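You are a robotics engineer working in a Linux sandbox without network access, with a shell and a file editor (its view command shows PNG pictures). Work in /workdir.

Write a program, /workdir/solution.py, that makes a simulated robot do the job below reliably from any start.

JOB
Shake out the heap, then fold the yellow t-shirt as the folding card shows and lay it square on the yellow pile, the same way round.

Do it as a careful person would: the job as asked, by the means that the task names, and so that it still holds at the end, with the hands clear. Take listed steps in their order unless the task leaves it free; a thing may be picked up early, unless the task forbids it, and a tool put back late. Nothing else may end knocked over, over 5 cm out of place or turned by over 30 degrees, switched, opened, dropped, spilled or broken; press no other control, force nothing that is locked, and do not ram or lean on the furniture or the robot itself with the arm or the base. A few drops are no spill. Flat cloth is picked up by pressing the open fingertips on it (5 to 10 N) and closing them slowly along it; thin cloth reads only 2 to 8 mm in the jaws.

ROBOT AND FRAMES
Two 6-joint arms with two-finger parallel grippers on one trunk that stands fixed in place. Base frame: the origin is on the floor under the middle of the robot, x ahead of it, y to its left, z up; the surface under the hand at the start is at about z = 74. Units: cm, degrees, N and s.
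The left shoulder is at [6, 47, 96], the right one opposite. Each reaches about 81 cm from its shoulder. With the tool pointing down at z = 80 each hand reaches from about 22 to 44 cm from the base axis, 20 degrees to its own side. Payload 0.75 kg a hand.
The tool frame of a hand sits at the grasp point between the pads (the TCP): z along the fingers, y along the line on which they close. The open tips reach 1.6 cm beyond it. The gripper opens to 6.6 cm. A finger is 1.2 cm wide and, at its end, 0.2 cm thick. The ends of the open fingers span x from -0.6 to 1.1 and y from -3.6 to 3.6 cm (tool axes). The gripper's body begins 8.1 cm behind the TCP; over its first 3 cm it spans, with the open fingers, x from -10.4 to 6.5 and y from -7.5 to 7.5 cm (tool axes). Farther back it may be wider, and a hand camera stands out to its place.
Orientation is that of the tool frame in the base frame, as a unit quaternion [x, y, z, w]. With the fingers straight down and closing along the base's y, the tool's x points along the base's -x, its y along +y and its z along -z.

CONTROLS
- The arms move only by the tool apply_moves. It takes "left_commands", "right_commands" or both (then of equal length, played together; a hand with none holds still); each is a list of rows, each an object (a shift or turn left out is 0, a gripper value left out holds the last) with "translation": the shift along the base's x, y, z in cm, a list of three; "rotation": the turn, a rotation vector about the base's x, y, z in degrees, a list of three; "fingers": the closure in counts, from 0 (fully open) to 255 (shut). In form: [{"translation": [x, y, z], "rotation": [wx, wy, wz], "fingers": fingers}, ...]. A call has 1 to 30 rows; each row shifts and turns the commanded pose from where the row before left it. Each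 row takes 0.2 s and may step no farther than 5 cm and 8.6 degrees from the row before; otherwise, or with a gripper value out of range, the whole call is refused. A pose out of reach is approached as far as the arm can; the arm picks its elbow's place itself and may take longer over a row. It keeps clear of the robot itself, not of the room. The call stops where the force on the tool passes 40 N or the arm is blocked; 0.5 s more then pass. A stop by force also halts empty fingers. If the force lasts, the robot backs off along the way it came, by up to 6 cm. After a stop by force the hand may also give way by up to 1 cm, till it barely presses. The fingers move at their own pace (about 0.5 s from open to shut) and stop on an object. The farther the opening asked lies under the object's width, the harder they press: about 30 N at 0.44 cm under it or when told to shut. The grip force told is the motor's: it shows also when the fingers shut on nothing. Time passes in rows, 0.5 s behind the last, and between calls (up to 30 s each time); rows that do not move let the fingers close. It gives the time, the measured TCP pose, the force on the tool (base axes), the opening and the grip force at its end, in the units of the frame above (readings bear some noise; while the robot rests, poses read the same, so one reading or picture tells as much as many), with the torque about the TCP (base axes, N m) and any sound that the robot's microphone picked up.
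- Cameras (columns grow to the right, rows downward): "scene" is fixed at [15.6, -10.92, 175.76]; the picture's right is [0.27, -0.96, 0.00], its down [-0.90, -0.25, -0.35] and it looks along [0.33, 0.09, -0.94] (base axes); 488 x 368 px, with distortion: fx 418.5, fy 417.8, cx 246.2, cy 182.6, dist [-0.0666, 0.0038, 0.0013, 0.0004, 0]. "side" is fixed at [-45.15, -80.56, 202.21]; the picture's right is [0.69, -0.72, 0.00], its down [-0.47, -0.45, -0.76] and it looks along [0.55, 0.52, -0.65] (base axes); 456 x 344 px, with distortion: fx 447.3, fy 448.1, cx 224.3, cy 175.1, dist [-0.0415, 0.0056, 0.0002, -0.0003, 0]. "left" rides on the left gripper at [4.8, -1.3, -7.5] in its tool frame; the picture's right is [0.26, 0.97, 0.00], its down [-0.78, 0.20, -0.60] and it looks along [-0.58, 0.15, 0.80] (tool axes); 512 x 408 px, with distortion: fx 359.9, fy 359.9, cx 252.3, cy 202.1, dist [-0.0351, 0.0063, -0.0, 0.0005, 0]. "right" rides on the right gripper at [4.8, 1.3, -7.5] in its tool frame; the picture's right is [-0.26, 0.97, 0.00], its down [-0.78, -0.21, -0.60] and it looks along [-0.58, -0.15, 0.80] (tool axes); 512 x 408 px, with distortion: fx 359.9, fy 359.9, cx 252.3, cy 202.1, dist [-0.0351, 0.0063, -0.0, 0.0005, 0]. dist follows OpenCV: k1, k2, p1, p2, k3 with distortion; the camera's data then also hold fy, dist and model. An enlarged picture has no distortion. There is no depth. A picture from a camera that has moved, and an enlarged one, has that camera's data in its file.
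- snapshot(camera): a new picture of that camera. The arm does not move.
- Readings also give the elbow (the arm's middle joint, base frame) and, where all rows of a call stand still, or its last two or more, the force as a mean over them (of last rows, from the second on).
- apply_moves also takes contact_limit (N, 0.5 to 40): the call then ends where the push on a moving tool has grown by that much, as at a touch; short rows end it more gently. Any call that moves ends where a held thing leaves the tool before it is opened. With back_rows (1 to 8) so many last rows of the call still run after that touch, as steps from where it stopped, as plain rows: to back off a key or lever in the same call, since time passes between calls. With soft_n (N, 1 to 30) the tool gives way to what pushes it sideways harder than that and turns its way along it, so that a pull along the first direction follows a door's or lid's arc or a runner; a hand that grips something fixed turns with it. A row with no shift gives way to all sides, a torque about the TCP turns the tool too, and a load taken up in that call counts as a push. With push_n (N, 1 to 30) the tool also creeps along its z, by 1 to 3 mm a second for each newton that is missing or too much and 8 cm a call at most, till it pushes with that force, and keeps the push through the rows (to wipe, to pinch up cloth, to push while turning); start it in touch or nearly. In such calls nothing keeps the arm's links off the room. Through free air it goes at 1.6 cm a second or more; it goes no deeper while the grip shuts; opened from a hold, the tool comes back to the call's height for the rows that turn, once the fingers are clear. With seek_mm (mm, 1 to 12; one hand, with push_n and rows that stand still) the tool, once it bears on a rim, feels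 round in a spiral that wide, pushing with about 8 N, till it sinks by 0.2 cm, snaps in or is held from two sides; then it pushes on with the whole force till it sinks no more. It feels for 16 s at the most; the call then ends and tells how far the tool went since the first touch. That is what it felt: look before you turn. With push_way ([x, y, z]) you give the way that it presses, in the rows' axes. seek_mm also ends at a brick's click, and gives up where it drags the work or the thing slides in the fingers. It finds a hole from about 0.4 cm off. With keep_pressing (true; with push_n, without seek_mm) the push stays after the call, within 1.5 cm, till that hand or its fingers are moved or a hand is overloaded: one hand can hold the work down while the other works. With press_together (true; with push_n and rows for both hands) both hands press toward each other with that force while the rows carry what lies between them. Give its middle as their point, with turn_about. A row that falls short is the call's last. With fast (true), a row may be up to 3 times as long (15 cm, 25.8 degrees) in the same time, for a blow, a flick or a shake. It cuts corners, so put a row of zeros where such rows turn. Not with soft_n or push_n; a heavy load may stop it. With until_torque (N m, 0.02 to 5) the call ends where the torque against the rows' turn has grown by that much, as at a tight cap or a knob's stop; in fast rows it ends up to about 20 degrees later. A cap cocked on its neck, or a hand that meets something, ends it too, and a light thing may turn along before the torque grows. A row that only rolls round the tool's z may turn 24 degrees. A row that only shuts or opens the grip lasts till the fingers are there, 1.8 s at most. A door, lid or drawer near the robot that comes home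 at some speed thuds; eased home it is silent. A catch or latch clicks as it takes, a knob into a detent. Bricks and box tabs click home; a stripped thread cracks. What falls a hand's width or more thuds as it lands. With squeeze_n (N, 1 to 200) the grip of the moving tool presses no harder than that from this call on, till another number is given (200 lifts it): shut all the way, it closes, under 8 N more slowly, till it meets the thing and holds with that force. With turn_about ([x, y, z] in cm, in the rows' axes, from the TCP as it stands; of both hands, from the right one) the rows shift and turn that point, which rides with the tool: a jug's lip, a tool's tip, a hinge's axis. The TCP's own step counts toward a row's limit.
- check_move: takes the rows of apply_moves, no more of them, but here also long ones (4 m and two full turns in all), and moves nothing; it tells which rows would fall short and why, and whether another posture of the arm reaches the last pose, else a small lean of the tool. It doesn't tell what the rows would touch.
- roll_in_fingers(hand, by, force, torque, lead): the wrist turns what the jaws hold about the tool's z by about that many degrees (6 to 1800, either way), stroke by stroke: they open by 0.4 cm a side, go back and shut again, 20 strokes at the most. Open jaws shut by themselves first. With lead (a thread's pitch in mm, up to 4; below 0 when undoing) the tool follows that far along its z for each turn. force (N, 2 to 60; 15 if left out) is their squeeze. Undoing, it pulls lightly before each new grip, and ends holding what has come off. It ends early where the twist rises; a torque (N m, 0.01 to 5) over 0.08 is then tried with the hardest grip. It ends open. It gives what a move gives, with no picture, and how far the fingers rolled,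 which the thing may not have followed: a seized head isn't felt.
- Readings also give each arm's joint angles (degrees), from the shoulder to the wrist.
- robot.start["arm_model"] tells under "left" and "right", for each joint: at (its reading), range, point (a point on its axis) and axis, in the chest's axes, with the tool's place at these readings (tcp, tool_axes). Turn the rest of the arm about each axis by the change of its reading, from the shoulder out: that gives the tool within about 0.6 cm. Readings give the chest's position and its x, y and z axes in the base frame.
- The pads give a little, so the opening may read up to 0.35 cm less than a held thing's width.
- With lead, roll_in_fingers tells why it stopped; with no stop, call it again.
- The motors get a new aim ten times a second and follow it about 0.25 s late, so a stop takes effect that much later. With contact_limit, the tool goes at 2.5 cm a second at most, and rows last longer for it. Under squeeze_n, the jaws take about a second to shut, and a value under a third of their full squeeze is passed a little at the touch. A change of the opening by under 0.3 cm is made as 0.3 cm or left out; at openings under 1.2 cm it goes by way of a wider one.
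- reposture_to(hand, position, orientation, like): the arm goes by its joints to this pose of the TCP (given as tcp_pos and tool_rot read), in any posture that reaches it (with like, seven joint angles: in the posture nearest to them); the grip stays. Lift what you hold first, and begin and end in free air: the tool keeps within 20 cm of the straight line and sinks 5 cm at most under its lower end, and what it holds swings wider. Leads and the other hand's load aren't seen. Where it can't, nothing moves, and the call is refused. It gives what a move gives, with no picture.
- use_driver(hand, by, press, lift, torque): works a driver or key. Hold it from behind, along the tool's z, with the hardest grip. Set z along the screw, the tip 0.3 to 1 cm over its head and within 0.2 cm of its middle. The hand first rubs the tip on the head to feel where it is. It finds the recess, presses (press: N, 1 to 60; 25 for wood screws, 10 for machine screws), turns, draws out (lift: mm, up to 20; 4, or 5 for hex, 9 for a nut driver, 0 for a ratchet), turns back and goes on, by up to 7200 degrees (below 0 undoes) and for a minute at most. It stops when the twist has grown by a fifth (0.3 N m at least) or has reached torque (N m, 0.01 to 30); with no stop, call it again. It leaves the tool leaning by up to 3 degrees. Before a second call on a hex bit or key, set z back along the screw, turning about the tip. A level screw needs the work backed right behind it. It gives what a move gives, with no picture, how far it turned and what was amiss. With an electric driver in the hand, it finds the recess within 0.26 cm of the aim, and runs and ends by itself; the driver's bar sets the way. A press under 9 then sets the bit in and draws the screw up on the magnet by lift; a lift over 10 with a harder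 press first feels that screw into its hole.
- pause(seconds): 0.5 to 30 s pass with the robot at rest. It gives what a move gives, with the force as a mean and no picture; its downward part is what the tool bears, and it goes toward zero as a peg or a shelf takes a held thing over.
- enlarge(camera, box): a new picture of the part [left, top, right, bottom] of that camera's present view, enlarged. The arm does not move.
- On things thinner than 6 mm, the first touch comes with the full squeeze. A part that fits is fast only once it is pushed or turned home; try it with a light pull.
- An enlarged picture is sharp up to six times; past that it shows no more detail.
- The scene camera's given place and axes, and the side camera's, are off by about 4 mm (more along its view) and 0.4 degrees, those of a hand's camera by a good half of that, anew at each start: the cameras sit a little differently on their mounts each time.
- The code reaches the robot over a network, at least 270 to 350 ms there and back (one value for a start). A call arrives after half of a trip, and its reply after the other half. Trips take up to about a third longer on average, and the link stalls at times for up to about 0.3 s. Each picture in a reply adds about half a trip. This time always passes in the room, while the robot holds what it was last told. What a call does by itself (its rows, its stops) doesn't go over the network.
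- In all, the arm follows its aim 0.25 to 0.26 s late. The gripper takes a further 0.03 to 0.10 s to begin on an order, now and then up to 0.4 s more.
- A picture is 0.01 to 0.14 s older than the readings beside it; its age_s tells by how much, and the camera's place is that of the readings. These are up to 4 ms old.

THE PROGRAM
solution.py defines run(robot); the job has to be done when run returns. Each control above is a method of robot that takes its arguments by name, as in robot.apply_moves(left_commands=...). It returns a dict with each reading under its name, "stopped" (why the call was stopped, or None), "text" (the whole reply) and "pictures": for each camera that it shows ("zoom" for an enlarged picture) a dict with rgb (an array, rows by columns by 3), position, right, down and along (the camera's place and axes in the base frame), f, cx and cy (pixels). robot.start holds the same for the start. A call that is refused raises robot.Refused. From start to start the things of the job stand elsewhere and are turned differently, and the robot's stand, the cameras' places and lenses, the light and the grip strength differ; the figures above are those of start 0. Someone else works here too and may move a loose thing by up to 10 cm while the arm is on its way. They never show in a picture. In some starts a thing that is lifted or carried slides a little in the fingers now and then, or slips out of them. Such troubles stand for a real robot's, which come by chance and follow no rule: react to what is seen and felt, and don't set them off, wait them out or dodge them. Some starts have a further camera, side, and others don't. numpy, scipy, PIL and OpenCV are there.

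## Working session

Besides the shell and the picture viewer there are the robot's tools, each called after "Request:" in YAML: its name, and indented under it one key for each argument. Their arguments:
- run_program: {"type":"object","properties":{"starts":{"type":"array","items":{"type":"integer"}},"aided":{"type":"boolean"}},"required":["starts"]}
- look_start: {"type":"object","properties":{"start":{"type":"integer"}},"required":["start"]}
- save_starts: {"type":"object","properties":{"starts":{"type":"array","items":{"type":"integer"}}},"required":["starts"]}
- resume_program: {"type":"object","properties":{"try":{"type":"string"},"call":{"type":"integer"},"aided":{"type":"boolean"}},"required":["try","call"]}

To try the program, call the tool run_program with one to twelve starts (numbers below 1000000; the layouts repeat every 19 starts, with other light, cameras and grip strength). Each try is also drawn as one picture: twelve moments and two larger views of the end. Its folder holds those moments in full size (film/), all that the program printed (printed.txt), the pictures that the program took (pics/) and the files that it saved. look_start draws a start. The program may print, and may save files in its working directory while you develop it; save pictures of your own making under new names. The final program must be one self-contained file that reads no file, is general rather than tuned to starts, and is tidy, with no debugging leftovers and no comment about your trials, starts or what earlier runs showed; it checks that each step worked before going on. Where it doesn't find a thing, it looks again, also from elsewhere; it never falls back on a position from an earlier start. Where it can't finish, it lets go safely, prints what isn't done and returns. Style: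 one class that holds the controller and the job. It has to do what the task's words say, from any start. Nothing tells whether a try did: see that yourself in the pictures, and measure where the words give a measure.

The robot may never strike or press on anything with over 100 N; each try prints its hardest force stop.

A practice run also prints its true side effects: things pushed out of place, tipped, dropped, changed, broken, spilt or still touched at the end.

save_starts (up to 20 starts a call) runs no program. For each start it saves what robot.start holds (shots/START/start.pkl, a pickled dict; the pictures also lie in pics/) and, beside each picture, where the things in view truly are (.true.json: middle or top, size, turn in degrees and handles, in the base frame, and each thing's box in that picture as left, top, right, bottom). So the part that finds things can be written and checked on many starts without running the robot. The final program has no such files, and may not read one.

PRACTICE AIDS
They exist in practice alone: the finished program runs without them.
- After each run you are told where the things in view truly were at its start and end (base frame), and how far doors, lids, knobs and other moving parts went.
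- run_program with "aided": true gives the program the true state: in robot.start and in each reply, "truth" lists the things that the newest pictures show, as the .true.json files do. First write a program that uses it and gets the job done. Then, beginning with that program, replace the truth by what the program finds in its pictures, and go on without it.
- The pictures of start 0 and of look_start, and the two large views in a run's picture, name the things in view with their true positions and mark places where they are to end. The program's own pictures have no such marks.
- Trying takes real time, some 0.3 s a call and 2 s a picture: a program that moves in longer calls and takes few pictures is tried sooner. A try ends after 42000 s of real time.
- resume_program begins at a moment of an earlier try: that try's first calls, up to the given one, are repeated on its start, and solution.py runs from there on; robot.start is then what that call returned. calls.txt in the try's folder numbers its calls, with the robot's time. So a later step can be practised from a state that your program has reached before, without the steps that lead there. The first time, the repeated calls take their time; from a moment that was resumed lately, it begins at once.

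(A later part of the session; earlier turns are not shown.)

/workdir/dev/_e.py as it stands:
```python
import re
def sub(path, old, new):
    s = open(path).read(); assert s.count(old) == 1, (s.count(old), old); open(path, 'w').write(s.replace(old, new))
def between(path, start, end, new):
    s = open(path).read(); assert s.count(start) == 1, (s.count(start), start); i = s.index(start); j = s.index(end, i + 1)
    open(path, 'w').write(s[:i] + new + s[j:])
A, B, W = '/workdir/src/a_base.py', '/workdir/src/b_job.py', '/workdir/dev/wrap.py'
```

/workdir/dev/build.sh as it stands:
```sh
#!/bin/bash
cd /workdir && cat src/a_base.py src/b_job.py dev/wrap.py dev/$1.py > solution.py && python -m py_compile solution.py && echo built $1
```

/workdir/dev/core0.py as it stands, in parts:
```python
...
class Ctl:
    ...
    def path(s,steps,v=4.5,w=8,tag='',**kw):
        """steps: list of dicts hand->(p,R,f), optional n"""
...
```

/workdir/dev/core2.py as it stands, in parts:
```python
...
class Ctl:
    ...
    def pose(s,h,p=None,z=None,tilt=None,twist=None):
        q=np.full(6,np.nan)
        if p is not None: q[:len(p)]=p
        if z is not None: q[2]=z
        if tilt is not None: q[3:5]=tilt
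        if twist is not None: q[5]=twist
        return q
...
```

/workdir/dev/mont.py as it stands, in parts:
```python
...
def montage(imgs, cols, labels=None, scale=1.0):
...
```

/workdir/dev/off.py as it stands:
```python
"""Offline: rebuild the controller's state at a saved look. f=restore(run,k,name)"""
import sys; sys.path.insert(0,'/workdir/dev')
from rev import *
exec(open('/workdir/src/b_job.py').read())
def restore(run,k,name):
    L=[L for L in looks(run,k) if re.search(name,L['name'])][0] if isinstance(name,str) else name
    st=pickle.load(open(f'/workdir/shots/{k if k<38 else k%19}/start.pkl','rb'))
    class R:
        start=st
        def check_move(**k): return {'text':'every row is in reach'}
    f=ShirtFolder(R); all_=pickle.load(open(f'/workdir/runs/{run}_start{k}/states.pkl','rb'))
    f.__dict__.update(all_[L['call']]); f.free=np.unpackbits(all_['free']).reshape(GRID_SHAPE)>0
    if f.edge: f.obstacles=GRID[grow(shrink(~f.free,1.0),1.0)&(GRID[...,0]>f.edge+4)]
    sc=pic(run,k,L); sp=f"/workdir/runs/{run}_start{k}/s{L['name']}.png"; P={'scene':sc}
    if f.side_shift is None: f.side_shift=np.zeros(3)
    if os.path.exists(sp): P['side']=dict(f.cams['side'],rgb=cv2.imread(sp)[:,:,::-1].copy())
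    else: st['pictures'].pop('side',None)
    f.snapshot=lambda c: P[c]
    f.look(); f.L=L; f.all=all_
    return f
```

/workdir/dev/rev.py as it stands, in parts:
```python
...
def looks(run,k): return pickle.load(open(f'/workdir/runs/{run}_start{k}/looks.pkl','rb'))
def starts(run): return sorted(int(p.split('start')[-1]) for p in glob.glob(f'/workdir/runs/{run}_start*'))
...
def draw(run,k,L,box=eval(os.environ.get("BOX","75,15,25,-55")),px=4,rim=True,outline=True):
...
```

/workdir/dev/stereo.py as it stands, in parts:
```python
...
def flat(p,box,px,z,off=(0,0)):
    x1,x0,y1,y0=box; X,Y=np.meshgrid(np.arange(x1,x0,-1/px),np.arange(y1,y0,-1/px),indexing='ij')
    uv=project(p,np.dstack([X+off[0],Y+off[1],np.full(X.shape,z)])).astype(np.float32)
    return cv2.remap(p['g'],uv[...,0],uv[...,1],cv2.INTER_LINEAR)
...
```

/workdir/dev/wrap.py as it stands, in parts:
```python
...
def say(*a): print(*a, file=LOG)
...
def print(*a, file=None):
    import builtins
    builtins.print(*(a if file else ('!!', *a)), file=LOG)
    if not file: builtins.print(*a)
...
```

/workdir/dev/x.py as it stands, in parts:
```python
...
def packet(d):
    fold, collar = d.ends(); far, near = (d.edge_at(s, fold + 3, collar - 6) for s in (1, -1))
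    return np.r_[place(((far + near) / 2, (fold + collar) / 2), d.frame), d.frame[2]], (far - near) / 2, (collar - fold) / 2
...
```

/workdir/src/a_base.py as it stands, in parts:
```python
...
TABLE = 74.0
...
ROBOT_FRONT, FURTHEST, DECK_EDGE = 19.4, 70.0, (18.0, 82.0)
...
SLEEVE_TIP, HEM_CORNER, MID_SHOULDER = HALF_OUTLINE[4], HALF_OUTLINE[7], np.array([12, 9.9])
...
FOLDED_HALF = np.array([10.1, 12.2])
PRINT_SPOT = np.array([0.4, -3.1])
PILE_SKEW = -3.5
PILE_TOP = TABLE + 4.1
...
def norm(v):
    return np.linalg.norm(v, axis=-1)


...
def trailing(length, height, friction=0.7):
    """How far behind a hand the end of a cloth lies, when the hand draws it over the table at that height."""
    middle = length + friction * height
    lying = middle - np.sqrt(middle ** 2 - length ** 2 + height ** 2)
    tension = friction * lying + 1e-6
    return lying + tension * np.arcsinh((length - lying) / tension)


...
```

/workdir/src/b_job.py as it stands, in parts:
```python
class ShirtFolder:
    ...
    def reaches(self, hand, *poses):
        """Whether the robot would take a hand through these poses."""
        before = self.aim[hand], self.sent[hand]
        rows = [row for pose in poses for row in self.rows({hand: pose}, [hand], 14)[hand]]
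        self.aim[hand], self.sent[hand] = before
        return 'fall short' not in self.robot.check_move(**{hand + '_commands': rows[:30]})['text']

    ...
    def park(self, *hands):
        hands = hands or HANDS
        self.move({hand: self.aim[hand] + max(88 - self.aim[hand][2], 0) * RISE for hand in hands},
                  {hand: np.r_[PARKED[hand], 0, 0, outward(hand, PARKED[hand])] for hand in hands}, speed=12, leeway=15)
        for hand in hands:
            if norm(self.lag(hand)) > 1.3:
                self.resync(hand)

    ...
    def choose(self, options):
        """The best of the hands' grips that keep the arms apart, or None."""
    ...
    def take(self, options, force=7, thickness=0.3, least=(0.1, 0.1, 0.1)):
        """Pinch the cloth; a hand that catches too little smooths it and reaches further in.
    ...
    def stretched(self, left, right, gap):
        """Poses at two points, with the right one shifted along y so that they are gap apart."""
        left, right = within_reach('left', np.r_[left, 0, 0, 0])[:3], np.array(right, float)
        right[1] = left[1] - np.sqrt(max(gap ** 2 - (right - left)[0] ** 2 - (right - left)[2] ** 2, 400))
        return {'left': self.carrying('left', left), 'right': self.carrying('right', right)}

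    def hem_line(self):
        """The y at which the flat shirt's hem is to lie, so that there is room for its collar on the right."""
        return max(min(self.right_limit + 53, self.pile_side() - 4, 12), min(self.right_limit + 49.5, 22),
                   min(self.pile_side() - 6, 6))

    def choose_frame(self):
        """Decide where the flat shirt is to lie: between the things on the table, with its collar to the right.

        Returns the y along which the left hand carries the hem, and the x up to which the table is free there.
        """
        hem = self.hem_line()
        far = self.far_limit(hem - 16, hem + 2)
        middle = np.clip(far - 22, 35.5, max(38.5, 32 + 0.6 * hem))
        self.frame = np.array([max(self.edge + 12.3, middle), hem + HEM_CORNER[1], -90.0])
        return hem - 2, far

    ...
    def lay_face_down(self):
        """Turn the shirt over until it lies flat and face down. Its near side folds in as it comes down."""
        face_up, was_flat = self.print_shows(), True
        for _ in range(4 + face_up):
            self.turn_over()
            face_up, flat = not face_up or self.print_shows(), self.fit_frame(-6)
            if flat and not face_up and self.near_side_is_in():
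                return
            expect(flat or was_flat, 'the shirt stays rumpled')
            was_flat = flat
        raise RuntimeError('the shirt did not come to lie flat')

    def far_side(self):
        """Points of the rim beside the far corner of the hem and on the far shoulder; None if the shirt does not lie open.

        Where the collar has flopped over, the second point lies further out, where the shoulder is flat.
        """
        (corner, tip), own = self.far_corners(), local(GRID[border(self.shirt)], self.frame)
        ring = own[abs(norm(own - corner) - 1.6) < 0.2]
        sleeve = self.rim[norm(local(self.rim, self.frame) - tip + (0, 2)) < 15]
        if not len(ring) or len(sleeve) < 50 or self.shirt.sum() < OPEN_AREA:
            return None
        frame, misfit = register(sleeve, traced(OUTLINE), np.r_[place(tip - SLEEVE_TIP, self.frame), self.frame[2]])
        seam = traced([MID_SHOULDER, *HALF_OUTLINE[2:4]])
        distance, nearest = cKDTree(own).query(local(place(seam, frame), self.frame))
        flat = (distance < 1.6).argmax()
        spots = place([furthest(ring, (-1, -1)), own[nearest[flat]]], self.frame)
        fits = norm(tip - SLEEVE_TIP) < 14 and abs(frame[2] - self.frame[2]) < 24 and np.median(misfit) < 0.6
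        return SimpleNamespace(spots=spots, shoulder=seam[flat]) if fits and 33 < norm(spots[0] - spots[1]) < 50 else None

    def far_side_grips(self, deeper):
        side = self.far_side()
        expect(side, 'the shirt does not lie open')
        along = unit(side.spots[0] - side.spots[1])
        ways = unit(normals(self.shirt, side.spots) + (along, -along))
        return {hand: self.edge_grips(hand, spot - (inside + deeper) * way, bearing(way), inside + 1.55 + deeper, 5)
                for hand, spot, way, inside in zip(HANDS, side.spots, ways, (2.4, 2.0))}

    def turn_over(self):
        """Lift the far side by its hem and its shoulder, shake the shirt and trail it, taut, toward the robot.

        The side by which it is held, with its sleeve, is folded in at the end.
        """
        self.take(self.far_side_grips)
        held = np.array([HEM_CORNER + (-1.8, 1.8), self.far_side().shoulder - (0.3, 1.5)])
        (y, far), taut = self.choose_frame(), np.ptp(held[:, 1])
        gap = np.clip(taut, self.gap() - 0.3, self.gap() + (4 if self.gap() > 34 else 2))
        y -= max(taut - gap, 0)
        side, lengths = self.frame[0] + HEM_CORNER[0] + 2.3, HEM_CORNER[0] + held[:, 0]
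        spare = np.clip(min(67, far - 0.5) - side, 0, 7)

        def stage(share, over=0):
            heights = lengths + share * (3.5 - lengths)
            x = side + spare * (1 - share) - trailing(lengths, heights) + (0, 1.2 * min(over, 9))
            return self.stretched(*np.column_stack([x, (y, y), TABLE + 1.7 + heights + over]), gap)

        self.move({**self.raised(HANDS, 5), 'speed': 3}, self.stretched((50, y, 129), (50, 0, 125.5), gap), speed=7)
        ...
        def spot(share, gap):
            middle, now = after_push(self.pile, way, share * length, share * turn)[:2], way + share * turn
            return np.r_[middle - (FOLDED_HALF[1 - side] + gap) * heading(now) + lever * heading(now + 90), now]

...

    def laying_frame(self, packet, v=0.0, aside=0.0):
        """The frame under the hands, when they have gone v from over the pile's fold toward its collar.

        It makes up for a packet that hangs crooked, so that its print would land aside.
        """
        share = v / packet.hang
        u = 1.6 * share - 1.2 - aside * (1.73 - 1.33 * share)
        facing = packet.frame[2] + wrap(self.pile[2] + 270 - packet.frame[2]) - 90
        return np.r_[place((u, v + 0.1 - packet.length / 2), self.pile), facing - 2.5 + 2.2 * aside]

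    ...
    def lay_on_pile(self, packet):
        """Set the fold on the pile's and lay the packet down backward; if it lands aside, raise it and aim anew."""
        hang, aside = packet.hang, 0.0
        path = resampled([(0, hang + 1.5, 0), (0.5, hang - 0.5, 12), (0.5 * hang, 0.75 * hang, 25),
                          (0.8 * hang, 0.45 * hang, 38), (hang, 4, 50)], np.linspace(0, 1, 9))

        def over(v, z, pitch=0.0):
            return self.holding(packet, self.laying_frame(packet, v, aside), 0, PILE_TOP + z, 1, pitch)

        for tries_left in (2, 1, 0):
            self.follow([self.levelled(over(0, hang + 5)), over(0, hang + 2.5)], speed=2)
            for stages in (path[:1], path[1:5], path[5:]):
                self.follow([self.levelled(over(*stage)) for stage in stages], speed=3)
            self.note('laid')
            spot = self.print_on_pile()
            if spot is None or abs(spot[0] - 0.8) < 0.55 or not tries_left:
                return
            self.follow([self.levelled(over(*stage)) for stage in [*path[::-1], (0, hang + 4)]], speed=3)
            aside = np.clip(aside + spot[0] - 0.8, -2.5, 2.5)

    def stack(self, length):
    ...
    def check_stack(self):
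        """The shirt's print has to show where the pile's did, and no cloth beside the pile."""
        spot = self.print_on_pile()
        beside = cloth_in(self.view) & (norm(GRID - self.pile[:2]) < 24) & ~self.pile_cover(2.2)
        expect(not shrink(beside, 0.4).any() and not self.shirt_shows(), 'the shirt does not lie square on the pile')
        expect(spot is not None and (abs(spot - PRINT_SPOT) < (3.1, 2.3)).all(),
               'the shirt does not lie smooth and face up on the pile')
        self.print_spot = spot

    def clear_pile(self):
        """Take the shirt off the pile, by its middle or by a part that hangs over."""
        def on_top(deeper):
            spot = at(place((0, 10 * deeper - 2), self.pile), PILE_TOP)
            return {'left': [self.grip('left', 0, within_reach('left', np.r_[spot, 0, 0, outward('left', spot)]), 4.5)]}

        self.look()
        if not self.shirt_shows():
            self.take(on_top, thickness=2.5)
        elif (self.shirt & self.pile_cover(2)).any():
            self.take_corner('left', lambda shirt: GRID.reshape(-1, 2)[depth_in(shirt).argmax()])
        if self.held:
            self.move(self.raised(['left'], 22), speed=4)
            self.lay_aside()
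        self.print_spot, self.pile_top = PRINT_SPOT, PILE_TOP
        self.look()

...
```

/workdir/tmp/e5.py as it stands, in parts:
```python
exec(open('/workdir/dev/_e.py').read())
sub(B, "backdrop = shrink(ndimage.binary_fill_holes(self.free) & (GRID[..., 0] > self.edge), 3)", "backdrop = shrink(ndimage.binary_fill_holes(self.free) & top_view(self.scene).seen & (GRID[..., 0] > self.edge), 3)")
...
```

View /workdir/tmp/a.png

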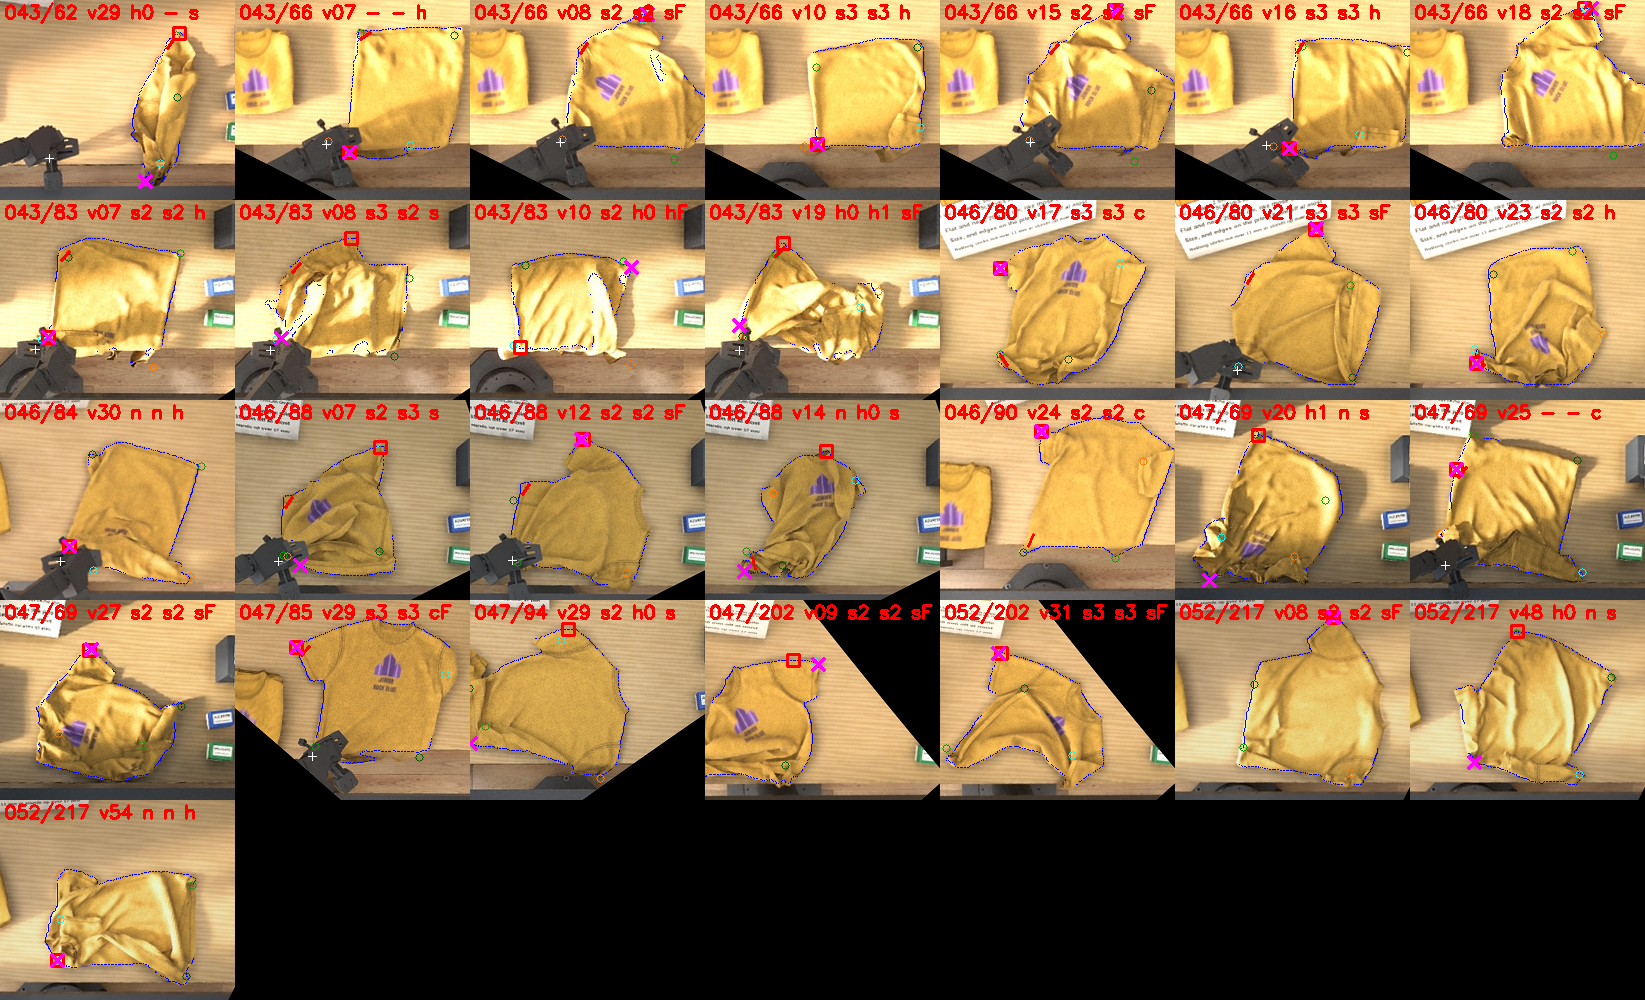

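```bash
cd /workdir; cat > tmp/e1.py <<'E'
exec(open('/workdir/dev/_e.py').read())
# fuller spread on face-up turns
sub(B,'''            self.turn_over()
''','''            self.turn_over(spread=not face_up)
''')
sub(B,'''    def far_side(self):
''','''    def far_side(self, beyond=0):
''')
sub(B,'''        Where the collar has flopped over, the second point lies further out, where the shoulder is flat.
''','''        The second point is the first one, beyond some distance from the middle line, where the shoulder lies flat.
''')
sub(B,'''        flat = (distance < 1.6).argmax()
''','''        flat = ((distance < 1.6) * (1 + (seam[:, 0] > beyond))).argmax()
''')
sub(B,'''    def far_side_grips(self, deeper):
        side = self.far_side()
''','''    def far_side_grips(self, beyond, deeper):
        side = self.far_side(beyond)
''')
sub(B,'''    def turn_over(self):
''','''    def turn_over(self, spread):
''')
sub(B,'''        The side by which it is held, with its sleeve, is folded in at the end.
        """
        self.take(self.far_side_grips)
        held = np.array([HEM_CORNER + (-1.8, 1.8), self.far_side().shoulder - (0.3, 1.5)])
''','''        With spread, all of its width is drawn out. The side by which it is held is folded in at the end.
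        """
        beyond, last_height = (16.8, 0.5) if spread else (0, 3.5)
        self.take(partial(self.far_side_grips, beyond))
        held = np.array([HEM_CORNER + (-1.8, 1.8), self.far_side(beyond).shoulder - (0.3, 1.5)])
''')
sub(B,'''            heights = lengths + share * (3.5 - lengths)
            x = side + spare * (1 - share) - trailing(lengths, heights) + (0, 1.2 * min(over, 9))
            return self.stretched(*np.column_stack([x, (y, y), TABLE + 1.7 + heights + over]), gap)
''','''            heights = lengths + share * (last_height - lengths)
            x = side + spare * (1 - share) - trailing(lengths, heights) + (0, 1.2 * min(over, 9))
            return self.stretched(*np.column_stack([np.maximum(x, ROBOT_FRONT + 3), (y, y), TABLE + 1.7 + heights + over]), gap)
''')
# hem line and frame
sub(B,'min(self.right_limit + 49.5, 22)','min(self.right_limit + 49.5, 20)')
sub(B,'''        middle = np.clip(far - 22, 35.5, max(38.5, 32 + 0.6 * hem))
''','''        middle = np.clip(far - 22, max(35.5, min(31 + 0.5 * hem, far - 20)), max(38.5, 32 + 0.6 * hem))
''')
# lengthwise correction
sub(B,'''    def laying_frame(self, packet, v=0.0, aside=0.0):
        """The frame under the hands, when they have gone v from over the pile's fold toward its collar.

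        It makes up for a packet that hangs crooked, so that its print would land aside.
        """
        share = v / packet.hang
''','''    def laying_frame(self, packet, v=0.0, miss=(0, 0)):
        """The frame under the hands, when they have gone v from over the pile's fold toward its collar.

        It makes up for a packet that hangs crooked, so that its print would miss its place by that much.
        """
        (aside, too_far), share = miss, v / packet.hang
''')
sub(B,'v + 0.1 - packet.length / 2)','v + 0.1 - too_far - packet.length / 2)')
sub(B,'''if it lands aside, raise it and aim anew."""
        hang, aside = packet.hang, 0.0
''','''if it lands amiss, raise it and aim anew."""
        hang, miss = packet.hang, np.zeros(2)
''')
sub(B,'self.laying_frame(packet, v, aside), 0','self.laying_frame(packet, v, miss), 0')
sub(B,'''            if spot is None or abs(spot[0] - 0.8) < 0.55 or not tries_left:
''','''            if spot is None or (abs(spot - PRINT_AIM) < (0.55, 0.9)).all() or not tries_left:
''')
sub(B,'''            aside = np.clip(aside + spot[0] - 0.8, -2.5, 2.5)
''','''            miss = np.clip(miss + spot - PRINT_AIM, -2.5, 2.5)
''')
sub(B,'''(abs(spot - PRINT_SPOT) < (3.1, 2.3)).all(),
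               'the shirt''','''(abs(spot - PRINT_AIM) < (1.6, 1.8)).all(),
               'the shirt''')
sub(A,'''PRINT_SPOT = np.array([0.4, -3.1])
''','''PRINT_SPOT, PRINT_AIM = np.array([0.4, -3.1]), np.array([0.8, -3.2])
''')
# let go where the hands are low
sub(B,'''        if self.held:
            remedies.append(self.lay_aside)
''','''        if any(self.aim[hand][2] > TABLE + 7 for hand in self.held):
            remedies.append(self.lay_aside)
''')
E
python tmp/e1.py && dev/build.sh v5 && cat dev/mock2.py | head -80
```

```text
built v5
"""Dry run with drawn cloth: catches plain errors in the motion code."""
import sys,os,pickle,numpy as np,cv2
sys.path.insert(0,'/workdir/dev'); from mock import Mock; from geo import load_pic
k=int(sys.argv[1]); d=f'/workdir/tmp/mock/start{k}'; os.makedirs(d,exist_ok=True); os.chdir(d)
sys.path.insert(0,'/workdir'); import solution as S
class M(Mock):
    def __init__(s,k):
        super().__init__(k); import glob; p=[p for p in sorted(glob.glob('/workdir/runs/04[123]_start*')) if int(p.split('start')[-1])%19==k%19][-1]; s.base=dict(pickle.load(open(p+'/looks.pkl','rb'))[0]['pic'],rgb=cv2.imread(p+'/v01_survey.png')[:,:,::-1].copy()); s.r['text']=''; s.r['stopped']=None
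    def snapshot(s,camera): return {'pictures':{camera:s.base if camera=='scene' else s.start['pictures'][camera]},'stopped':None,'text':''}
m=M(k)
def fill(poly):
    im=np.zeros(S.GRID_SHAPE,np.uint8); cv2.fillPoly(im,[S.to_cell(poly).round().astype(np.int32)],1); return im>0
look0=S.ShirtFolder.look; st={'far':0,'hem':0}
def look(f,*o):
    keep=f.pile; look0(f,*o); ph=f.phase; poly=None
    if keep is not None: f.pile=keep
    if ph=='hang_and_trail':
        r=f.where('right')[:2]; poly=r+np.array([(5,0),(8,30),(0,48),(-8,30),(-5,0)])
    elif ph=='hang_and_drape':
        l=f.where('left')[:2]; poly=l+(S.OUTLINE-(19,-28))@S.axes(312)
    elif ph in('spread_out','shake_out'): poly=S.place(S.OUTLINE,f.frame)
    elif ph=='turn_over': poly=S.place(np.maximum(S.OUTLINE,(-10.1,-99)),f.frame); f.view.purple[:]=False
    elif ph=='fold_far_side': poly=S.place(np.clip(S.OUTLINE,(-10.1,-99),(10.1,99)),f.frame)
    elif ph=='fold_hem':
        if f.held and f.aim['left'][2]>84: poly=S.place(np.clip(S.OUTLINE,(-10.1,-20),(10.1,99))-(0,-13-S.place((0,10.5),f.frame)[1]),f.frame)
        else: poly=S.place(np.clip(S.OUTLINE,(-10.1,-12),(10.1,99)),f.frame)
    elif ph in("clear_pile","make_room",'fetch_pile','return_pile','stack','smooth'): f.shirt,f.rim=st['shirt']
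    if poly is not None: f.shirt=fill(poly); f.rim=S.GRID[S.border(f.shirt)]; st['shirt']=f.shirt,f.rim
S.ShirtFolder.look=look
S.ShirtFolder.width=lambda f,h: max(f.state[h+'_gripper_width'],.6)
S.SOFT=('does not lie square','smooth and face'); S.MOST_ATTEMPTS=2; S.run(m)
```

```bash
cd /workdir; cat > tmp/fs.py <<'E'
import sys; sys.path.insert(0,'/workdir/dev')
from off import *
ims=[];lab=[]
for run in sys.argv[1].split(','):
  for k in starts(run):
    LL=looks(run,k)
    for i,L in enumerate(LL):
        if len(L['grips'])>=2 and L['name'][4:] in('shake_out','make_room'):
            f=restore(run,k,L); a,b=f.far_side(),f.far_side(16.8)
            g=b and f.choose(f.far_side_grips(16.8,0))
            print(run,k,L['name'],a and round(norm(a.spots[0]-a.spots[1]),1),b and (round(norm(b.spots[0]-b.spots[1]),1),b.shoulder.round(1)),g and g['right'].pose.round(0))
            if g:
                L=dict(L,grips=L['grips'][:2]+[(x.pose+x.opening/2*x.sweep,x.opening) for x in g.values()])
            ims.append(draw(run,k,L,(75,17,25,-45),3.2)); lab.append(f"{run}/{k} {L['name'][:3]}")
cv2.imwrite('/workdir/tmp/a.png',montage(ims,7,lab,1)); print(len(ims))
E
timeout 570 python tmp/fs.py 047,052 | tail -40; for k in 0 12 4; do timeout 250 python dev/mock2.py $k >/dev/null 2>&1 & done; wait; for k in 0 12 4; do grep -a -E '^!!|## |plan|down gap' tmp/mock/start$k/log.txt | cut -c1-170; done
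```

```text
047 48 v07_shake_out 43.9 (np.float64(42.2), array([16.9,  7.5])) [ 57. -26.  74.  -2.   5.  21.]
047 52 v08_make_room 44.2 (np.float64(42.4), array([16.9,  7.5])) [ 58. -37.  74.  -1.   5.  13.]
047 52 v20_shake_out 44.1 (np.float64(41.8), array([16.9,  7.5])) [ 58. -35.  74.  -1.   5.  12.]
047 61 v09_shake_out 44.4 (np.float64(43.1), array([16.9,  7.5])) [ 54. -31.  74.  -1.   5.  12.]
047 65 v07_shake_out 44.5 (np.float64(42.8), array([16.9,  7.5])) [ 57. -28.  74.  -2.   5.  20.]
047 69 v10_shake_out 39.8 (np.float64(37.9), array([16.9,  7.5])) [ 57. -21.  74.  -1.   5.  17.]
047 69 v35_shake_out 44.6 (np.float64(42.9), array([16.9,  7.5])) [ 56. -20.  74.  -2.   5.  18.]
047 81 v07_shake_out 43.9 (np.float64(42.1), array([16.9,  7.5])) [ 55. -25.  74.  -2.   5.  24.]
047 85 v08_make_room 42.6 (np.float64(40.9), array([16.9,  7.5])) [ 58. -37.  74.  -2.   5.  19.]
047 85 v32_make_room 36.4 (np.float64(34.8), array([16.9,  7.5])) [ 57. -31.  74.  -2.   5.  19.]
047 87 v08_make_room 39.2 (np.float64(37.1), array([16.9,  7.5])) [ 58. -31.  74.  -2.   5.  22.]
047 93 v07_shake_out 44.9 (np.float64(42.6), array([16.9,  7.5])) [ 57. -30.  74.  -2.   5.  18.]
047 94 v07_shake_out 40.1 (np.float64(38.4), array([16.9,  7.5])) [ 60. -18.  74.   6.   7.  19.]
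047 94 v35_shake_out 45.6 (np.float64(43.7), array([16.9,  7.5])) [ 59. -17.  74.   6.   7.  16.]
047 99 v07_shake_out 43.2 (np.float64(42.2), array([16.9,  7.5])) [ 55. -27.  74.  -2.   5.  24.]
047 202 v15_shake_out 43.2 (np.float64(41.1), array([16.9,  7.5])) [ 56. -11.  74.  10.   9.  20.]
047 202 v37_shake_out 36.8 (np.float64(34.5), array([16.9,  7.5])) [55. -8. 74. 11.  9. 20.]
052 48 v08_shake_out 43.7 (np.float64(42.1), array([16.9,  7.5])) [ 58. -27.  74.  -2.   5.  23.]
052 81 v08_shake_out 44.3 (np.float64(42.9), array([16.9,  7.5])) [ 54. -25.  74.  -2.   5.  23.]
052 94 v09_shake_out 46.4 (np.float64(45.0), array([16.9,  7.5])) [ 55. -18.  74.  -1.   5.  12.]
052 97 v08_shake_out 45.1 (np.float64(43.0), array([16.9,  7.5])) [ 56. -32.  74.  -2.   5.  19.]
052 97 v27_shake_out 41.7 (np.float64(39.9), array([16.9,  7.5])) [ 57. -30.  74.  -2.   5.  21.]
052 97 v41_shake_out 44.8 (np.float64(42.7), array([16.9,  7.5])) [ 56. -32.  74.  -2.   5.  19.]
052 202 v09_shake_out 45.0 (np.float64(43.0), array([16.9,  7.5])) [ 55. -17.  74.  -2.   5.  24.]
052 202 v21_shake_out 44.2 (np.float64(42.0), array([16.9,  7.5])) [ 57. -14.  74.   6.   7.  19.]
052 202 v37_shake_out 37.2 (np.float64(35.1), array([16.9,  7.5])) [ 57. -18.  74.   0.   5.  17.]
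052 202 v47_shake_out 37.4 (np.float64(35.6), array([16.9,  7.5])) [ 56. -15.  74.   2.   6.  19.]
052 202 v57_shake_out 35.8 (np.float64(33.9), array([16.9,  7.5])) [ 56. -13.  74.   5.   8.  24.]
052 213 v08_shake_out 43.7 (np.float64(42.0), array([16.9,  7.5])) [ 55. -26.  74.  -2.   5.  25.]
052 216 v09_shake_out 44.8 (np.float64(42.5), array([16.9,  7.5])) [ 59. -23.  74.  -1.   5.  14.]
052 217 v14_shake_out 44.3 (np.float64(42.5), array([16.9,  7.5])) [ 58. -29.  74.  -2.   5.  21.]
052 217 v22_shake_out 36.8 (np.float64(35.6), array([16.9,  7.5])) [ 58. -28.  74.  -2.   5.  20.]
052 223 v09_make_room 38.8 (np.float64(36.6), array([16.9,  7.5])) [ 59. -33.  74.  -2.   5.  20.]
33
## attempt 0
  plan [38.5, -29.0, -90.0] [4.0, 64.0]
  plan [38.5, -29.0, -90.0] [4.0, 64.0]
  down gap 39.2 {'left': [-3.2, -33.0], 'right': [-2.6, 6.2]} frame [38.6, -29.0, -90.1] misfit [0.1, 0.1, 0.1, 0.2, 0.1, -0.1]
  plan [38.5, -29.0, -90.0] [4.0, 64.0]
  down gap 41.6 {'left': [-3.2, -33.0], 'right': [-7.5, 8.4]} frame [38.6, -29.0, -90.1] misfit [0.1, 0.1, 0.1, 0.2, 0.1, -0.1]
!! EXPECT the shirt does not lie square on the pile
!! EXPECT the shirt does not lie smooth and face up on the pile
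## DONE wall 34 pile off 0.0
## attempt 0
  plan [38.6, -19.9, -90.0] [13.1, 60.6]
  plan [38.6, -19.9, -90.0] [13.1, 60.6]
  down gap 39.2 {'left': [-3.2, -33.0], 'right': [-2.6, 6.2]} frame [38.5, -19.9, -90.1] misfit [0.1, 0.1, 0.1, 0.2, 0.0, -0.0]
  plan [38.6, -19.9, -90.0] [13.1, 60.6]
  down gap 41.6 {'left': [-3.2, -33.0], 'right': [-7.5, 8.4]} frame [38.5, -19.9, -90.1] misfit [0.1, 0.1, 0.1, 0.2, 0.0, -0.0]
!! EXPECT the shirt does not lie square on the pile
!! EXPECT the shirt does not lie smooth and face up on the pile
## DONE wall 34 pile off 0.0
## attempt 0
  plan [36.8, -25.6, -90.0] [7.4, 58.8]
  plan [36.8, -25.6, -90.0] [7.4, 58.8]
  down gap 39.2 {'left': [-3.2, -33.0], 'right': [-2.6, 6.1]} frame [36.8, -25.6, -90.0] misfit [0.1, 0.1, 0.1, 0.1, 0.1, 0.1]
  plan [36.8, -25.6, -90.0] [7.4, 58.8]
  down gap 41.6 {'left': [-3.2, -33.0], 'right': [-7.5, 8.3]} frame [36.8, -25.6, -90.0] misfit [0.1, 0.1, 0.1, 0.1, 0.1, 0.1]
!! EXPECT the shirt does not lie square on the pile
!! EXPECT the shirt does not lie smooth and face up on the pile
## DONE wall 32 pile off 0.9
```

View /workdir/tmp/a.png

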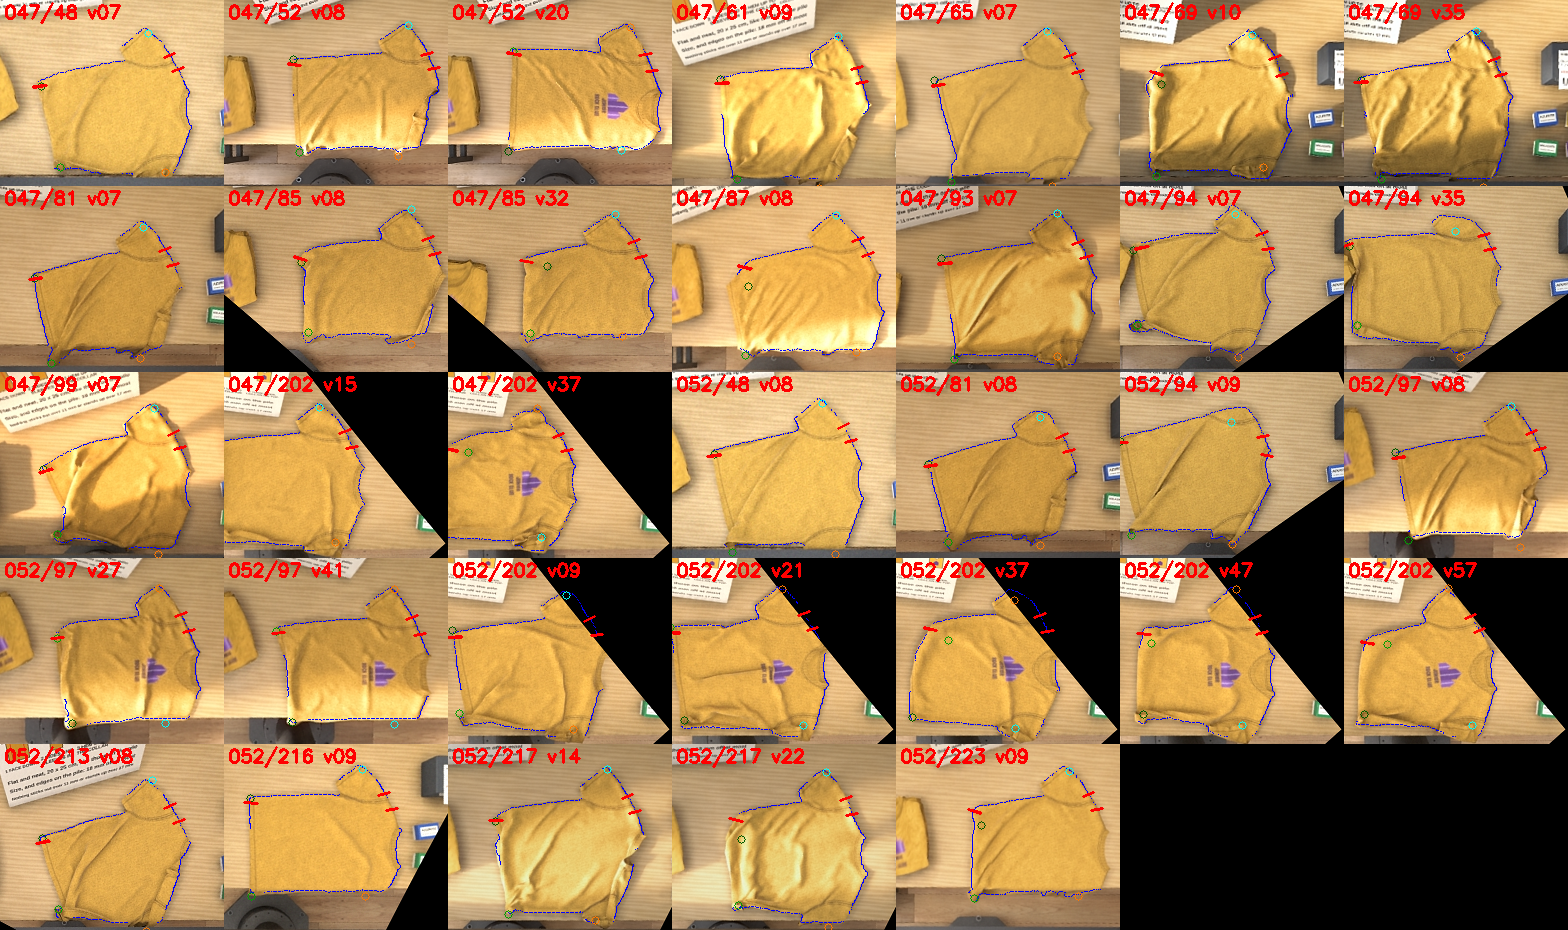

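```bash
cd /workdir; for k in 0 4; do awk '/== turn_over/{n++} n==1' tmp/mock/start$k/log.txt | cut -c1-120 | sed -n 8,32p; done; awk '/== turn_over/{n++} n==1' runs/052_start213/log.txt | cut -c1-190 | sed -n 8,36p
```

```text
     r [54.7, -33.9, 74.3, -1.4, 4.8, 16.4] err [-0.0, 0.0, 0.6] F [-0.8, -0.5, -0.2] w 0.3 q [34, 5, 0, 85, 0, 91, 34]
  widths [0.6, 0.6] {'left': [-0.1, -0.6], 'right': [-0.2, 0.5]} gap 37.0
  plan [38.5, -29.0, -90.0] [4.0, 64.0]
[145] turn_over 10r wall 15 t 173.1  
      clear 35.4
     l [50.0, 4.0, 129.6, 50.8, -49.6, -7.2] err [-0.0, 0.0, 0.6] F [-0.9, -0.6, -0.8] w 0.3 q [54, 28, 0, 66, 0, 87, 54
     r [50.0, -35.0, 126.1, 34.7, 9.5, 16.4] err [-0.0, 0.0, 0.6] F [-0.8, -0.5, -0.2] w 0.3 q [34, 5, 0, 85, 0, 91, 34]
[146] turn_over 12r wall 15 t 176.4  
      clear 35.4
     l [50.0, 4.0, 129.6, 50.8, -49.6, -7.2] err [-0.0, 0.0, 0.6] F [-0.9, -0.6, -0.8] w 0.3 q [54, 28, 0, 66, 0, 87, 54
     r [50.0, -35.0, 126.1, 34.7, 9.5, 16.4] err [-0.0, 0.0, 0.6] F [-0.8, -0.5, -0.2] w 0.3 q [34, 5, 0, 85, 0, 91, 34]
[147] turn_over 7r wall 15 t 178.7  
      clear 34.5
     l [63.5, 4.0, 121.5, 66.5, -49.7, -7.2] err [-0.0, 0.0, 0.6] F [-0.9, -0.6, -0.8] w 0.3 q [54, 28, 0, 66, 0, 87, 54
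     r [74.3, -33.6, 122.9, 76.5, 15.0, 16.4] err [-0.0, 0.0, 0.6] F [-0.8, -0.5, -0.2] w 0.3 q [34, 5, 0, 85, 0, 91, 34
[148] turn_over 22r wall 15 t 184.0  
      clear 26.6
     l [25.6, 4.0, 76.8, -0.0, -0.0, -7.2] err [-0.0, 0.0, 0.6] F [-0.9, -0.6, -0.8] w 0.3 q [54, 28, 0, 66, 0, 87, 54]
     r [24.2, -35.1, 76.8, -0.0, 0.0, 16.4] err [-0.0, 0.0, 0.6] F [-0.8, -0.5, -0.2] w 0.3 q [34, 5, 0, 85, 0, 91, 34]
  look v09_turn_over 150 T [[42.4, -15.5, 74.1], [38.4, -9.7, 74.1], [43.3, 1.2, 74.1], [45.0, -7.3, 74.1]] neck [43.2, 
[151] turn_over 5r wall 16 t 185.9  
      clear 26.6
     l [35.4, 4.0, 76.3, -0.0, -0.0, -7.2] err [-0.0, 0.0, 0.6] F [-0.9, -0.6, -0.8] w 0.3 q [54, 28, 0, 66, 0, 87, 54]
     r [36.0, -35.2, 76.3, -0.0, 0.0, 16.4] err [-0.0, 0.0, 0.6] F [-0.8, -0.5, -0.2] w 0.3 q [34, 5, 0, 85, 0, 91, 34]
  down gap 39.2 {'left': [-3.2, -33.0], 'right': [-2.6, 6.2]} frame [38.6, -29.0, -90.1] misfit [0.1, 0.1, 0.1, 0.2, 0.1
     r [53.1, -30.6, 74.3, -1.5, 4.8, 17.6] err [0.0, -0.0, 0.6] F [0.9, -0.2, 0.1] w 0.3 q [52, 16, 0, 71, 0, 94, 51]
  widths [0.6, 0.6] {'left': [0.0, -0.6], 'right': [-0.2, 0.5]} gap 37.0
  plan [36.8, -25.6, -90.0] [7.4, 58.8]
[145] turn_over 10r wall 14 t 175.5  
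      clear 35.4
     l [50.0, 7.4, 129.6, 49.1, -44.2, 0.0] err [0.0, 0.0, 0.6] F [0.3, -0.8, -0.3] w 0.3 q [50, 8, 0, 83, 0, 90, 50]
     r [50.0, -31.6, 126.1, 35.4, 12.4, 17.6] err [0.0, -0.0, 0.6] F [0.9, -0.2, 0.1] w 0.3 q [52, 16, 0, 71, 0, 94, 51]
[146] turn_over 12r wall 14 t 178.8  
      clear 35.4
     l [50.0, 7.4, 129.6, 49.1, -44.2, 0.0] err [0.0, 0.0, 0.6] F [0.3, -0.8, -0.3] w 0.3 q [50, 8, 0, 83, 0, 90, 50]
     r [50.0, -31.6, 126.1, 35.4, 12.4, 17.6] err [0.0, -0.0, 0.6] F [0.9, -0.2, 0.1] w 0.3 q [52, 16, 0, 71, 0, 94, 51]
[147] turn_over 6r wall 14 t 180.9  
      clear 34.5
     l [58.3, 7.4, 121.5, 51.4, -38.9, 0.0] err [0.0, 0.0, 0.6] F [0.3, -0.8, -0.3] w 0.3 q [50, 8, 0, 83, 0, 90, 50]
     r [69.1, -30.2, 122.9, 64.3, 17.1, 17.6] err [0.0, -0.0, 0.6] F [0.9, -0.2, 0.1] w 0.3 q [52, 16, 0, 71, 0, 94, 51]
[148] turn_over 20r wall 14 t 185.8  
      clear 26.6
     l [23.9, 7.4, 76.8, -0.0, -0.0, 0.0] err [0.0, 0.0, 0.6] F [0.3, -0.8, -0.3] w 0.3 q [50, 8, 0, 83, 0, 90, 50]
     r [22.5, -31.7, 76.8, -0.0, 0.0, 17.6] err [0.0, -0.0, 0.6] F [0.9, -0.2, 0.1] w 0.3 q [52, 16, 0, 71, 0, 94, 51]
  look v09_turn_over 150 T [[40.6, -8.1, 74.1], [36.9, -2.3, 74.1], [42.3, 8.4, 74.1], [43.6, -0.1, 74.1]] neck [41.7, -
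[151] turn_over 5r wall 15 t 187.7  
      clear 26.6
     l [33.6, 7.4, 76.3, -0.0, -0.0, 0.0] err [0.0, 0.0, 0.6] F [0.3, -0.8, -0.3] w 0.3 q [50, 8, 0, 83, 0, 90, 50]
     r [34.2, -31.8, 76.3, -0.0, 0.0, 17.6] err [0.0, -0.0, 0.6] F [0.9, -0.2, 0.1] w 0.3 q [52, 16, 0, 71, 0, 94, 51]
  down gap 39.2 {'left': [-3.2, -33.0], 'right': [-2.6, 6.1]} frame [36.8, -25.6, -90.0] misfit [0.1, 0.1, 0.1, 0.1, 0.1
     r [50.5, -29.0, 74.3, -1.5, 6.0, 17.4] err [0.3, -0.5, 0.7] F [-2.0, -3.4, 9.8] w 0.4 q [17, 41, 0, 89, 11, 49, -8]
  widths [0.31, 0.4] {'left': [0.5, 0.0], 'right': [0.1, 0.0]} gap 39.3
  plan [36.4, -25.6, -90.0] [7.4, 58.4]
[89] turn_over 10r wall 1512 t 163.8  left joints allow a turn about the tool's z of: [220.0, -120.0] | right joints allow a turn about the tool's z of: [170.0, -170.0]
     l [50.5, 6.3, 127.1, 47.8, -43.7, 9.2] err [0.5, -1.1, -1.9] F [2.5, -1.3, 0.9] w 0.28 q [42, 16, 0, 49, 1, 49, 52]
     r [50.5, -33.4, 124.1, 32.0, 10.9, 18.1] err [0.5, 0.5, -1.4] F [0.5, 0.5, -0.5] w 0.19 q [14, 8, 0, 49, 5, 89, -2]
[90] turn_over 12r wall 1552 t 167.2  left joints allow a turn about the tool's z of: [220.0, -120.0] | right joints allow a turn about the tool's z of: [170.0, -170.0]
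     l [50.5, 6.5, 126.9, 47.6, -43.6, 9.3] err [0.6, -0.9, -2.1] F [0.7, -0.9, -0.3] w 0.28 q [42, 16, 0, 50, 1, 48, 51]
     r [50.7, -33.6, 124.6, 33.1, 10.8, 17.7] err [0.7, 0.3, -0.9] F [4.2, 1.1, 2.5] w 0.19 q [14, 8, 0, 48, 5, 89, -2]
[91] turn_over 6r wall 1577 t 169.3  left joints allow a turn about the tool's z of: [220.0, -130.0] | right joints allow a turn about the tool's z of: [180.0, -160.0]
     l [57.9, 6.9, 120.1, 49.9, -38.9, 9.4] err [0.0, -0.4, -0.8] F [-2.1, 1.4, -1.2] w 0.28 q [38, 25, 0, 49, 1, 42, 47]
     r [68.7, -31.9, 116.8, 52.5, 13.0, 18.3] err [0.0, 0.6, -0.6] F [-1.5, 0.5, -0.3] w 0.19 q [12, 25, 0, 48, 4, 51, -8]
[92] turn_over 19r wall 1645 t 174.2  left joints allow a turn about the tool's z of: [250.0, -100.0] | right joints allow a turn about the tool's z of: [170.0, -180.0]
     l [24.4, 7.6, 79.6, 0.7, -0.1, 9.1] err [0.2, 0.2, 0.4] F [-0.3, -0.1, -0.3] w 0.28 q [66, 30, 0, 97, 1, 51, 74]
     r [27.9, -34.0, 79.8, -0.1, 1.4, 17.8] err [0.2, -0.0, 0.6] F [-0.2, 0.0, 0.6] w 0.19 q [27, 2, 0, 142, 6, 34, 5]
  look v09_turn_over 94 T [[52.9, 10.1, 74.2], [25.4, 6.7, 80.5], [38.4, -29.0, 74.6], [62.9, -27.0, 74.6]] neck [36.2, -37.3, 75.4] open 0.78 top 81.1 pile [37.4, 37.0, 5.5]
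[95] turn_over 4r wall 1696 t 177.4  left joints allow a turn about the tool's z of: [240.0, -110.0] | right joints allow a turn about the tool's z of: [170.0, -180.0]
     l [32.1, 8.0, 75.6, -0.1, 0.6, 9.2] err [-0.4, 0.6, -0.1] F [-1.8, 2.1, 0.9] w 0.28 q [57, 40, 0, 88, 1, 52, 65]
     r [29.0, -34.1, 76.0, -0.8, 1.2, 18.0] err [-0.7, -0.1, 0.3] F [-1.7, -0.3, 0.5] w 0.19 q [26, 12, 0, 141, 6, 27, 2]
  down gap 42.3 {'left': [-3.6, -32.9], 'right': [-8.4, 9.1]} frame [37.0, -24.7, -87.8] misfit [0.1, 0.4, 0.8, 1.9, -0.0, -0.2]
[96] turn_over 6r push wall 1737 t 179.7  left joints allow a turn about the tool's z of: [240.0, -110.0] | right joints allow a turn about the tool's z of: [170.0, -170.0]
     l [32.7, 7.3, 74.6, 0.3, 0.5, 9.2] err [-0.2, 0.5, -0.7] F [-1.4, 2.3, 4.3] w 4.43 q [57, 42, 0, 85, 1, 52, 66]
     r [29.9, -34.0, 74.7, -0.8, 1.1, 17.9] err [-0.6, -0.1, -0.2] F [-1.3, 0.3, 0.0] w 4.46 q [25, 16, 0, 139, 6, 25, 1]
[97] turn_over 6r wall 1851 t 186.7  left joints allow a turn about the tool's z of: [240.0, -110.0] | right joints allow a turn about the tool's z of: [170.0, -180.0]
     l [32.6, 7.5, 82.8, -0.3, 1.7, 9.1] err [-0.4, 0.7, -0.8] F [-0.1, 0.9, -1.2] w 3.25 q [57, 34, 0, 82, 1, 64, 66]
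     r [29.7, -34.4, 83.8, -1.4, 0.4, 17.8] err [-0.7, -0.4, 0.2] F [-0.9, -1.2, -1.6] w 3.25 q [25, -2, 0, 135, 5, 46, 4]
[98] turn_over 6r wall 1854 t 189.1  left joints allow a turn about the tool's z of: [170.0, -170.0] | right joints allow a turn about the tool's z of: [170.0, -170.0]
     l [19.8, 61.7, 104.8, 0.3, -0.2, 47.0] err [-0.2, -0.3, 0.8] F [-1.1, -0.4, -0.9] w 3.25 q [-47, -31, 0, 118, 2, 92, 0]
     r [19.9, -65.2, 104.2, 0.6, 1.1, -53.8] err [-0.1, 0.6, 0.2] F [-1.1, 1.4, -1.6] w 3.25 q [-57, -23, 0, 113, 4, 89, -3]
```

```bash
cd /workdir; cat > dev/cm.py <<'E'

WALL = 600
SOFT = ()
def variant(start): return {}
def main(d):
    d.park()
    for hand, ys, tws in (('left', (2, 8, 14, 18), (-25, 0, 25)), ('right', (-38, -33, -26, -20), (0, 20, 40))):
        for y in ys:
            out = []
            for tw in tws:
                out.append(''.join('+' if d.reaches(hand, np.r_[34, y, 95, 0, 0, tw], np.r_[x + 2, y, 82, 0, 0, tw], np.r_[x, y, 76.2, 0, 0, tw]) else '-' for x in (20, 21, 22, 23, 24, 25)))
            say(hand, y, out)
E
dev/build.sh cm
```

```text
built cm
```

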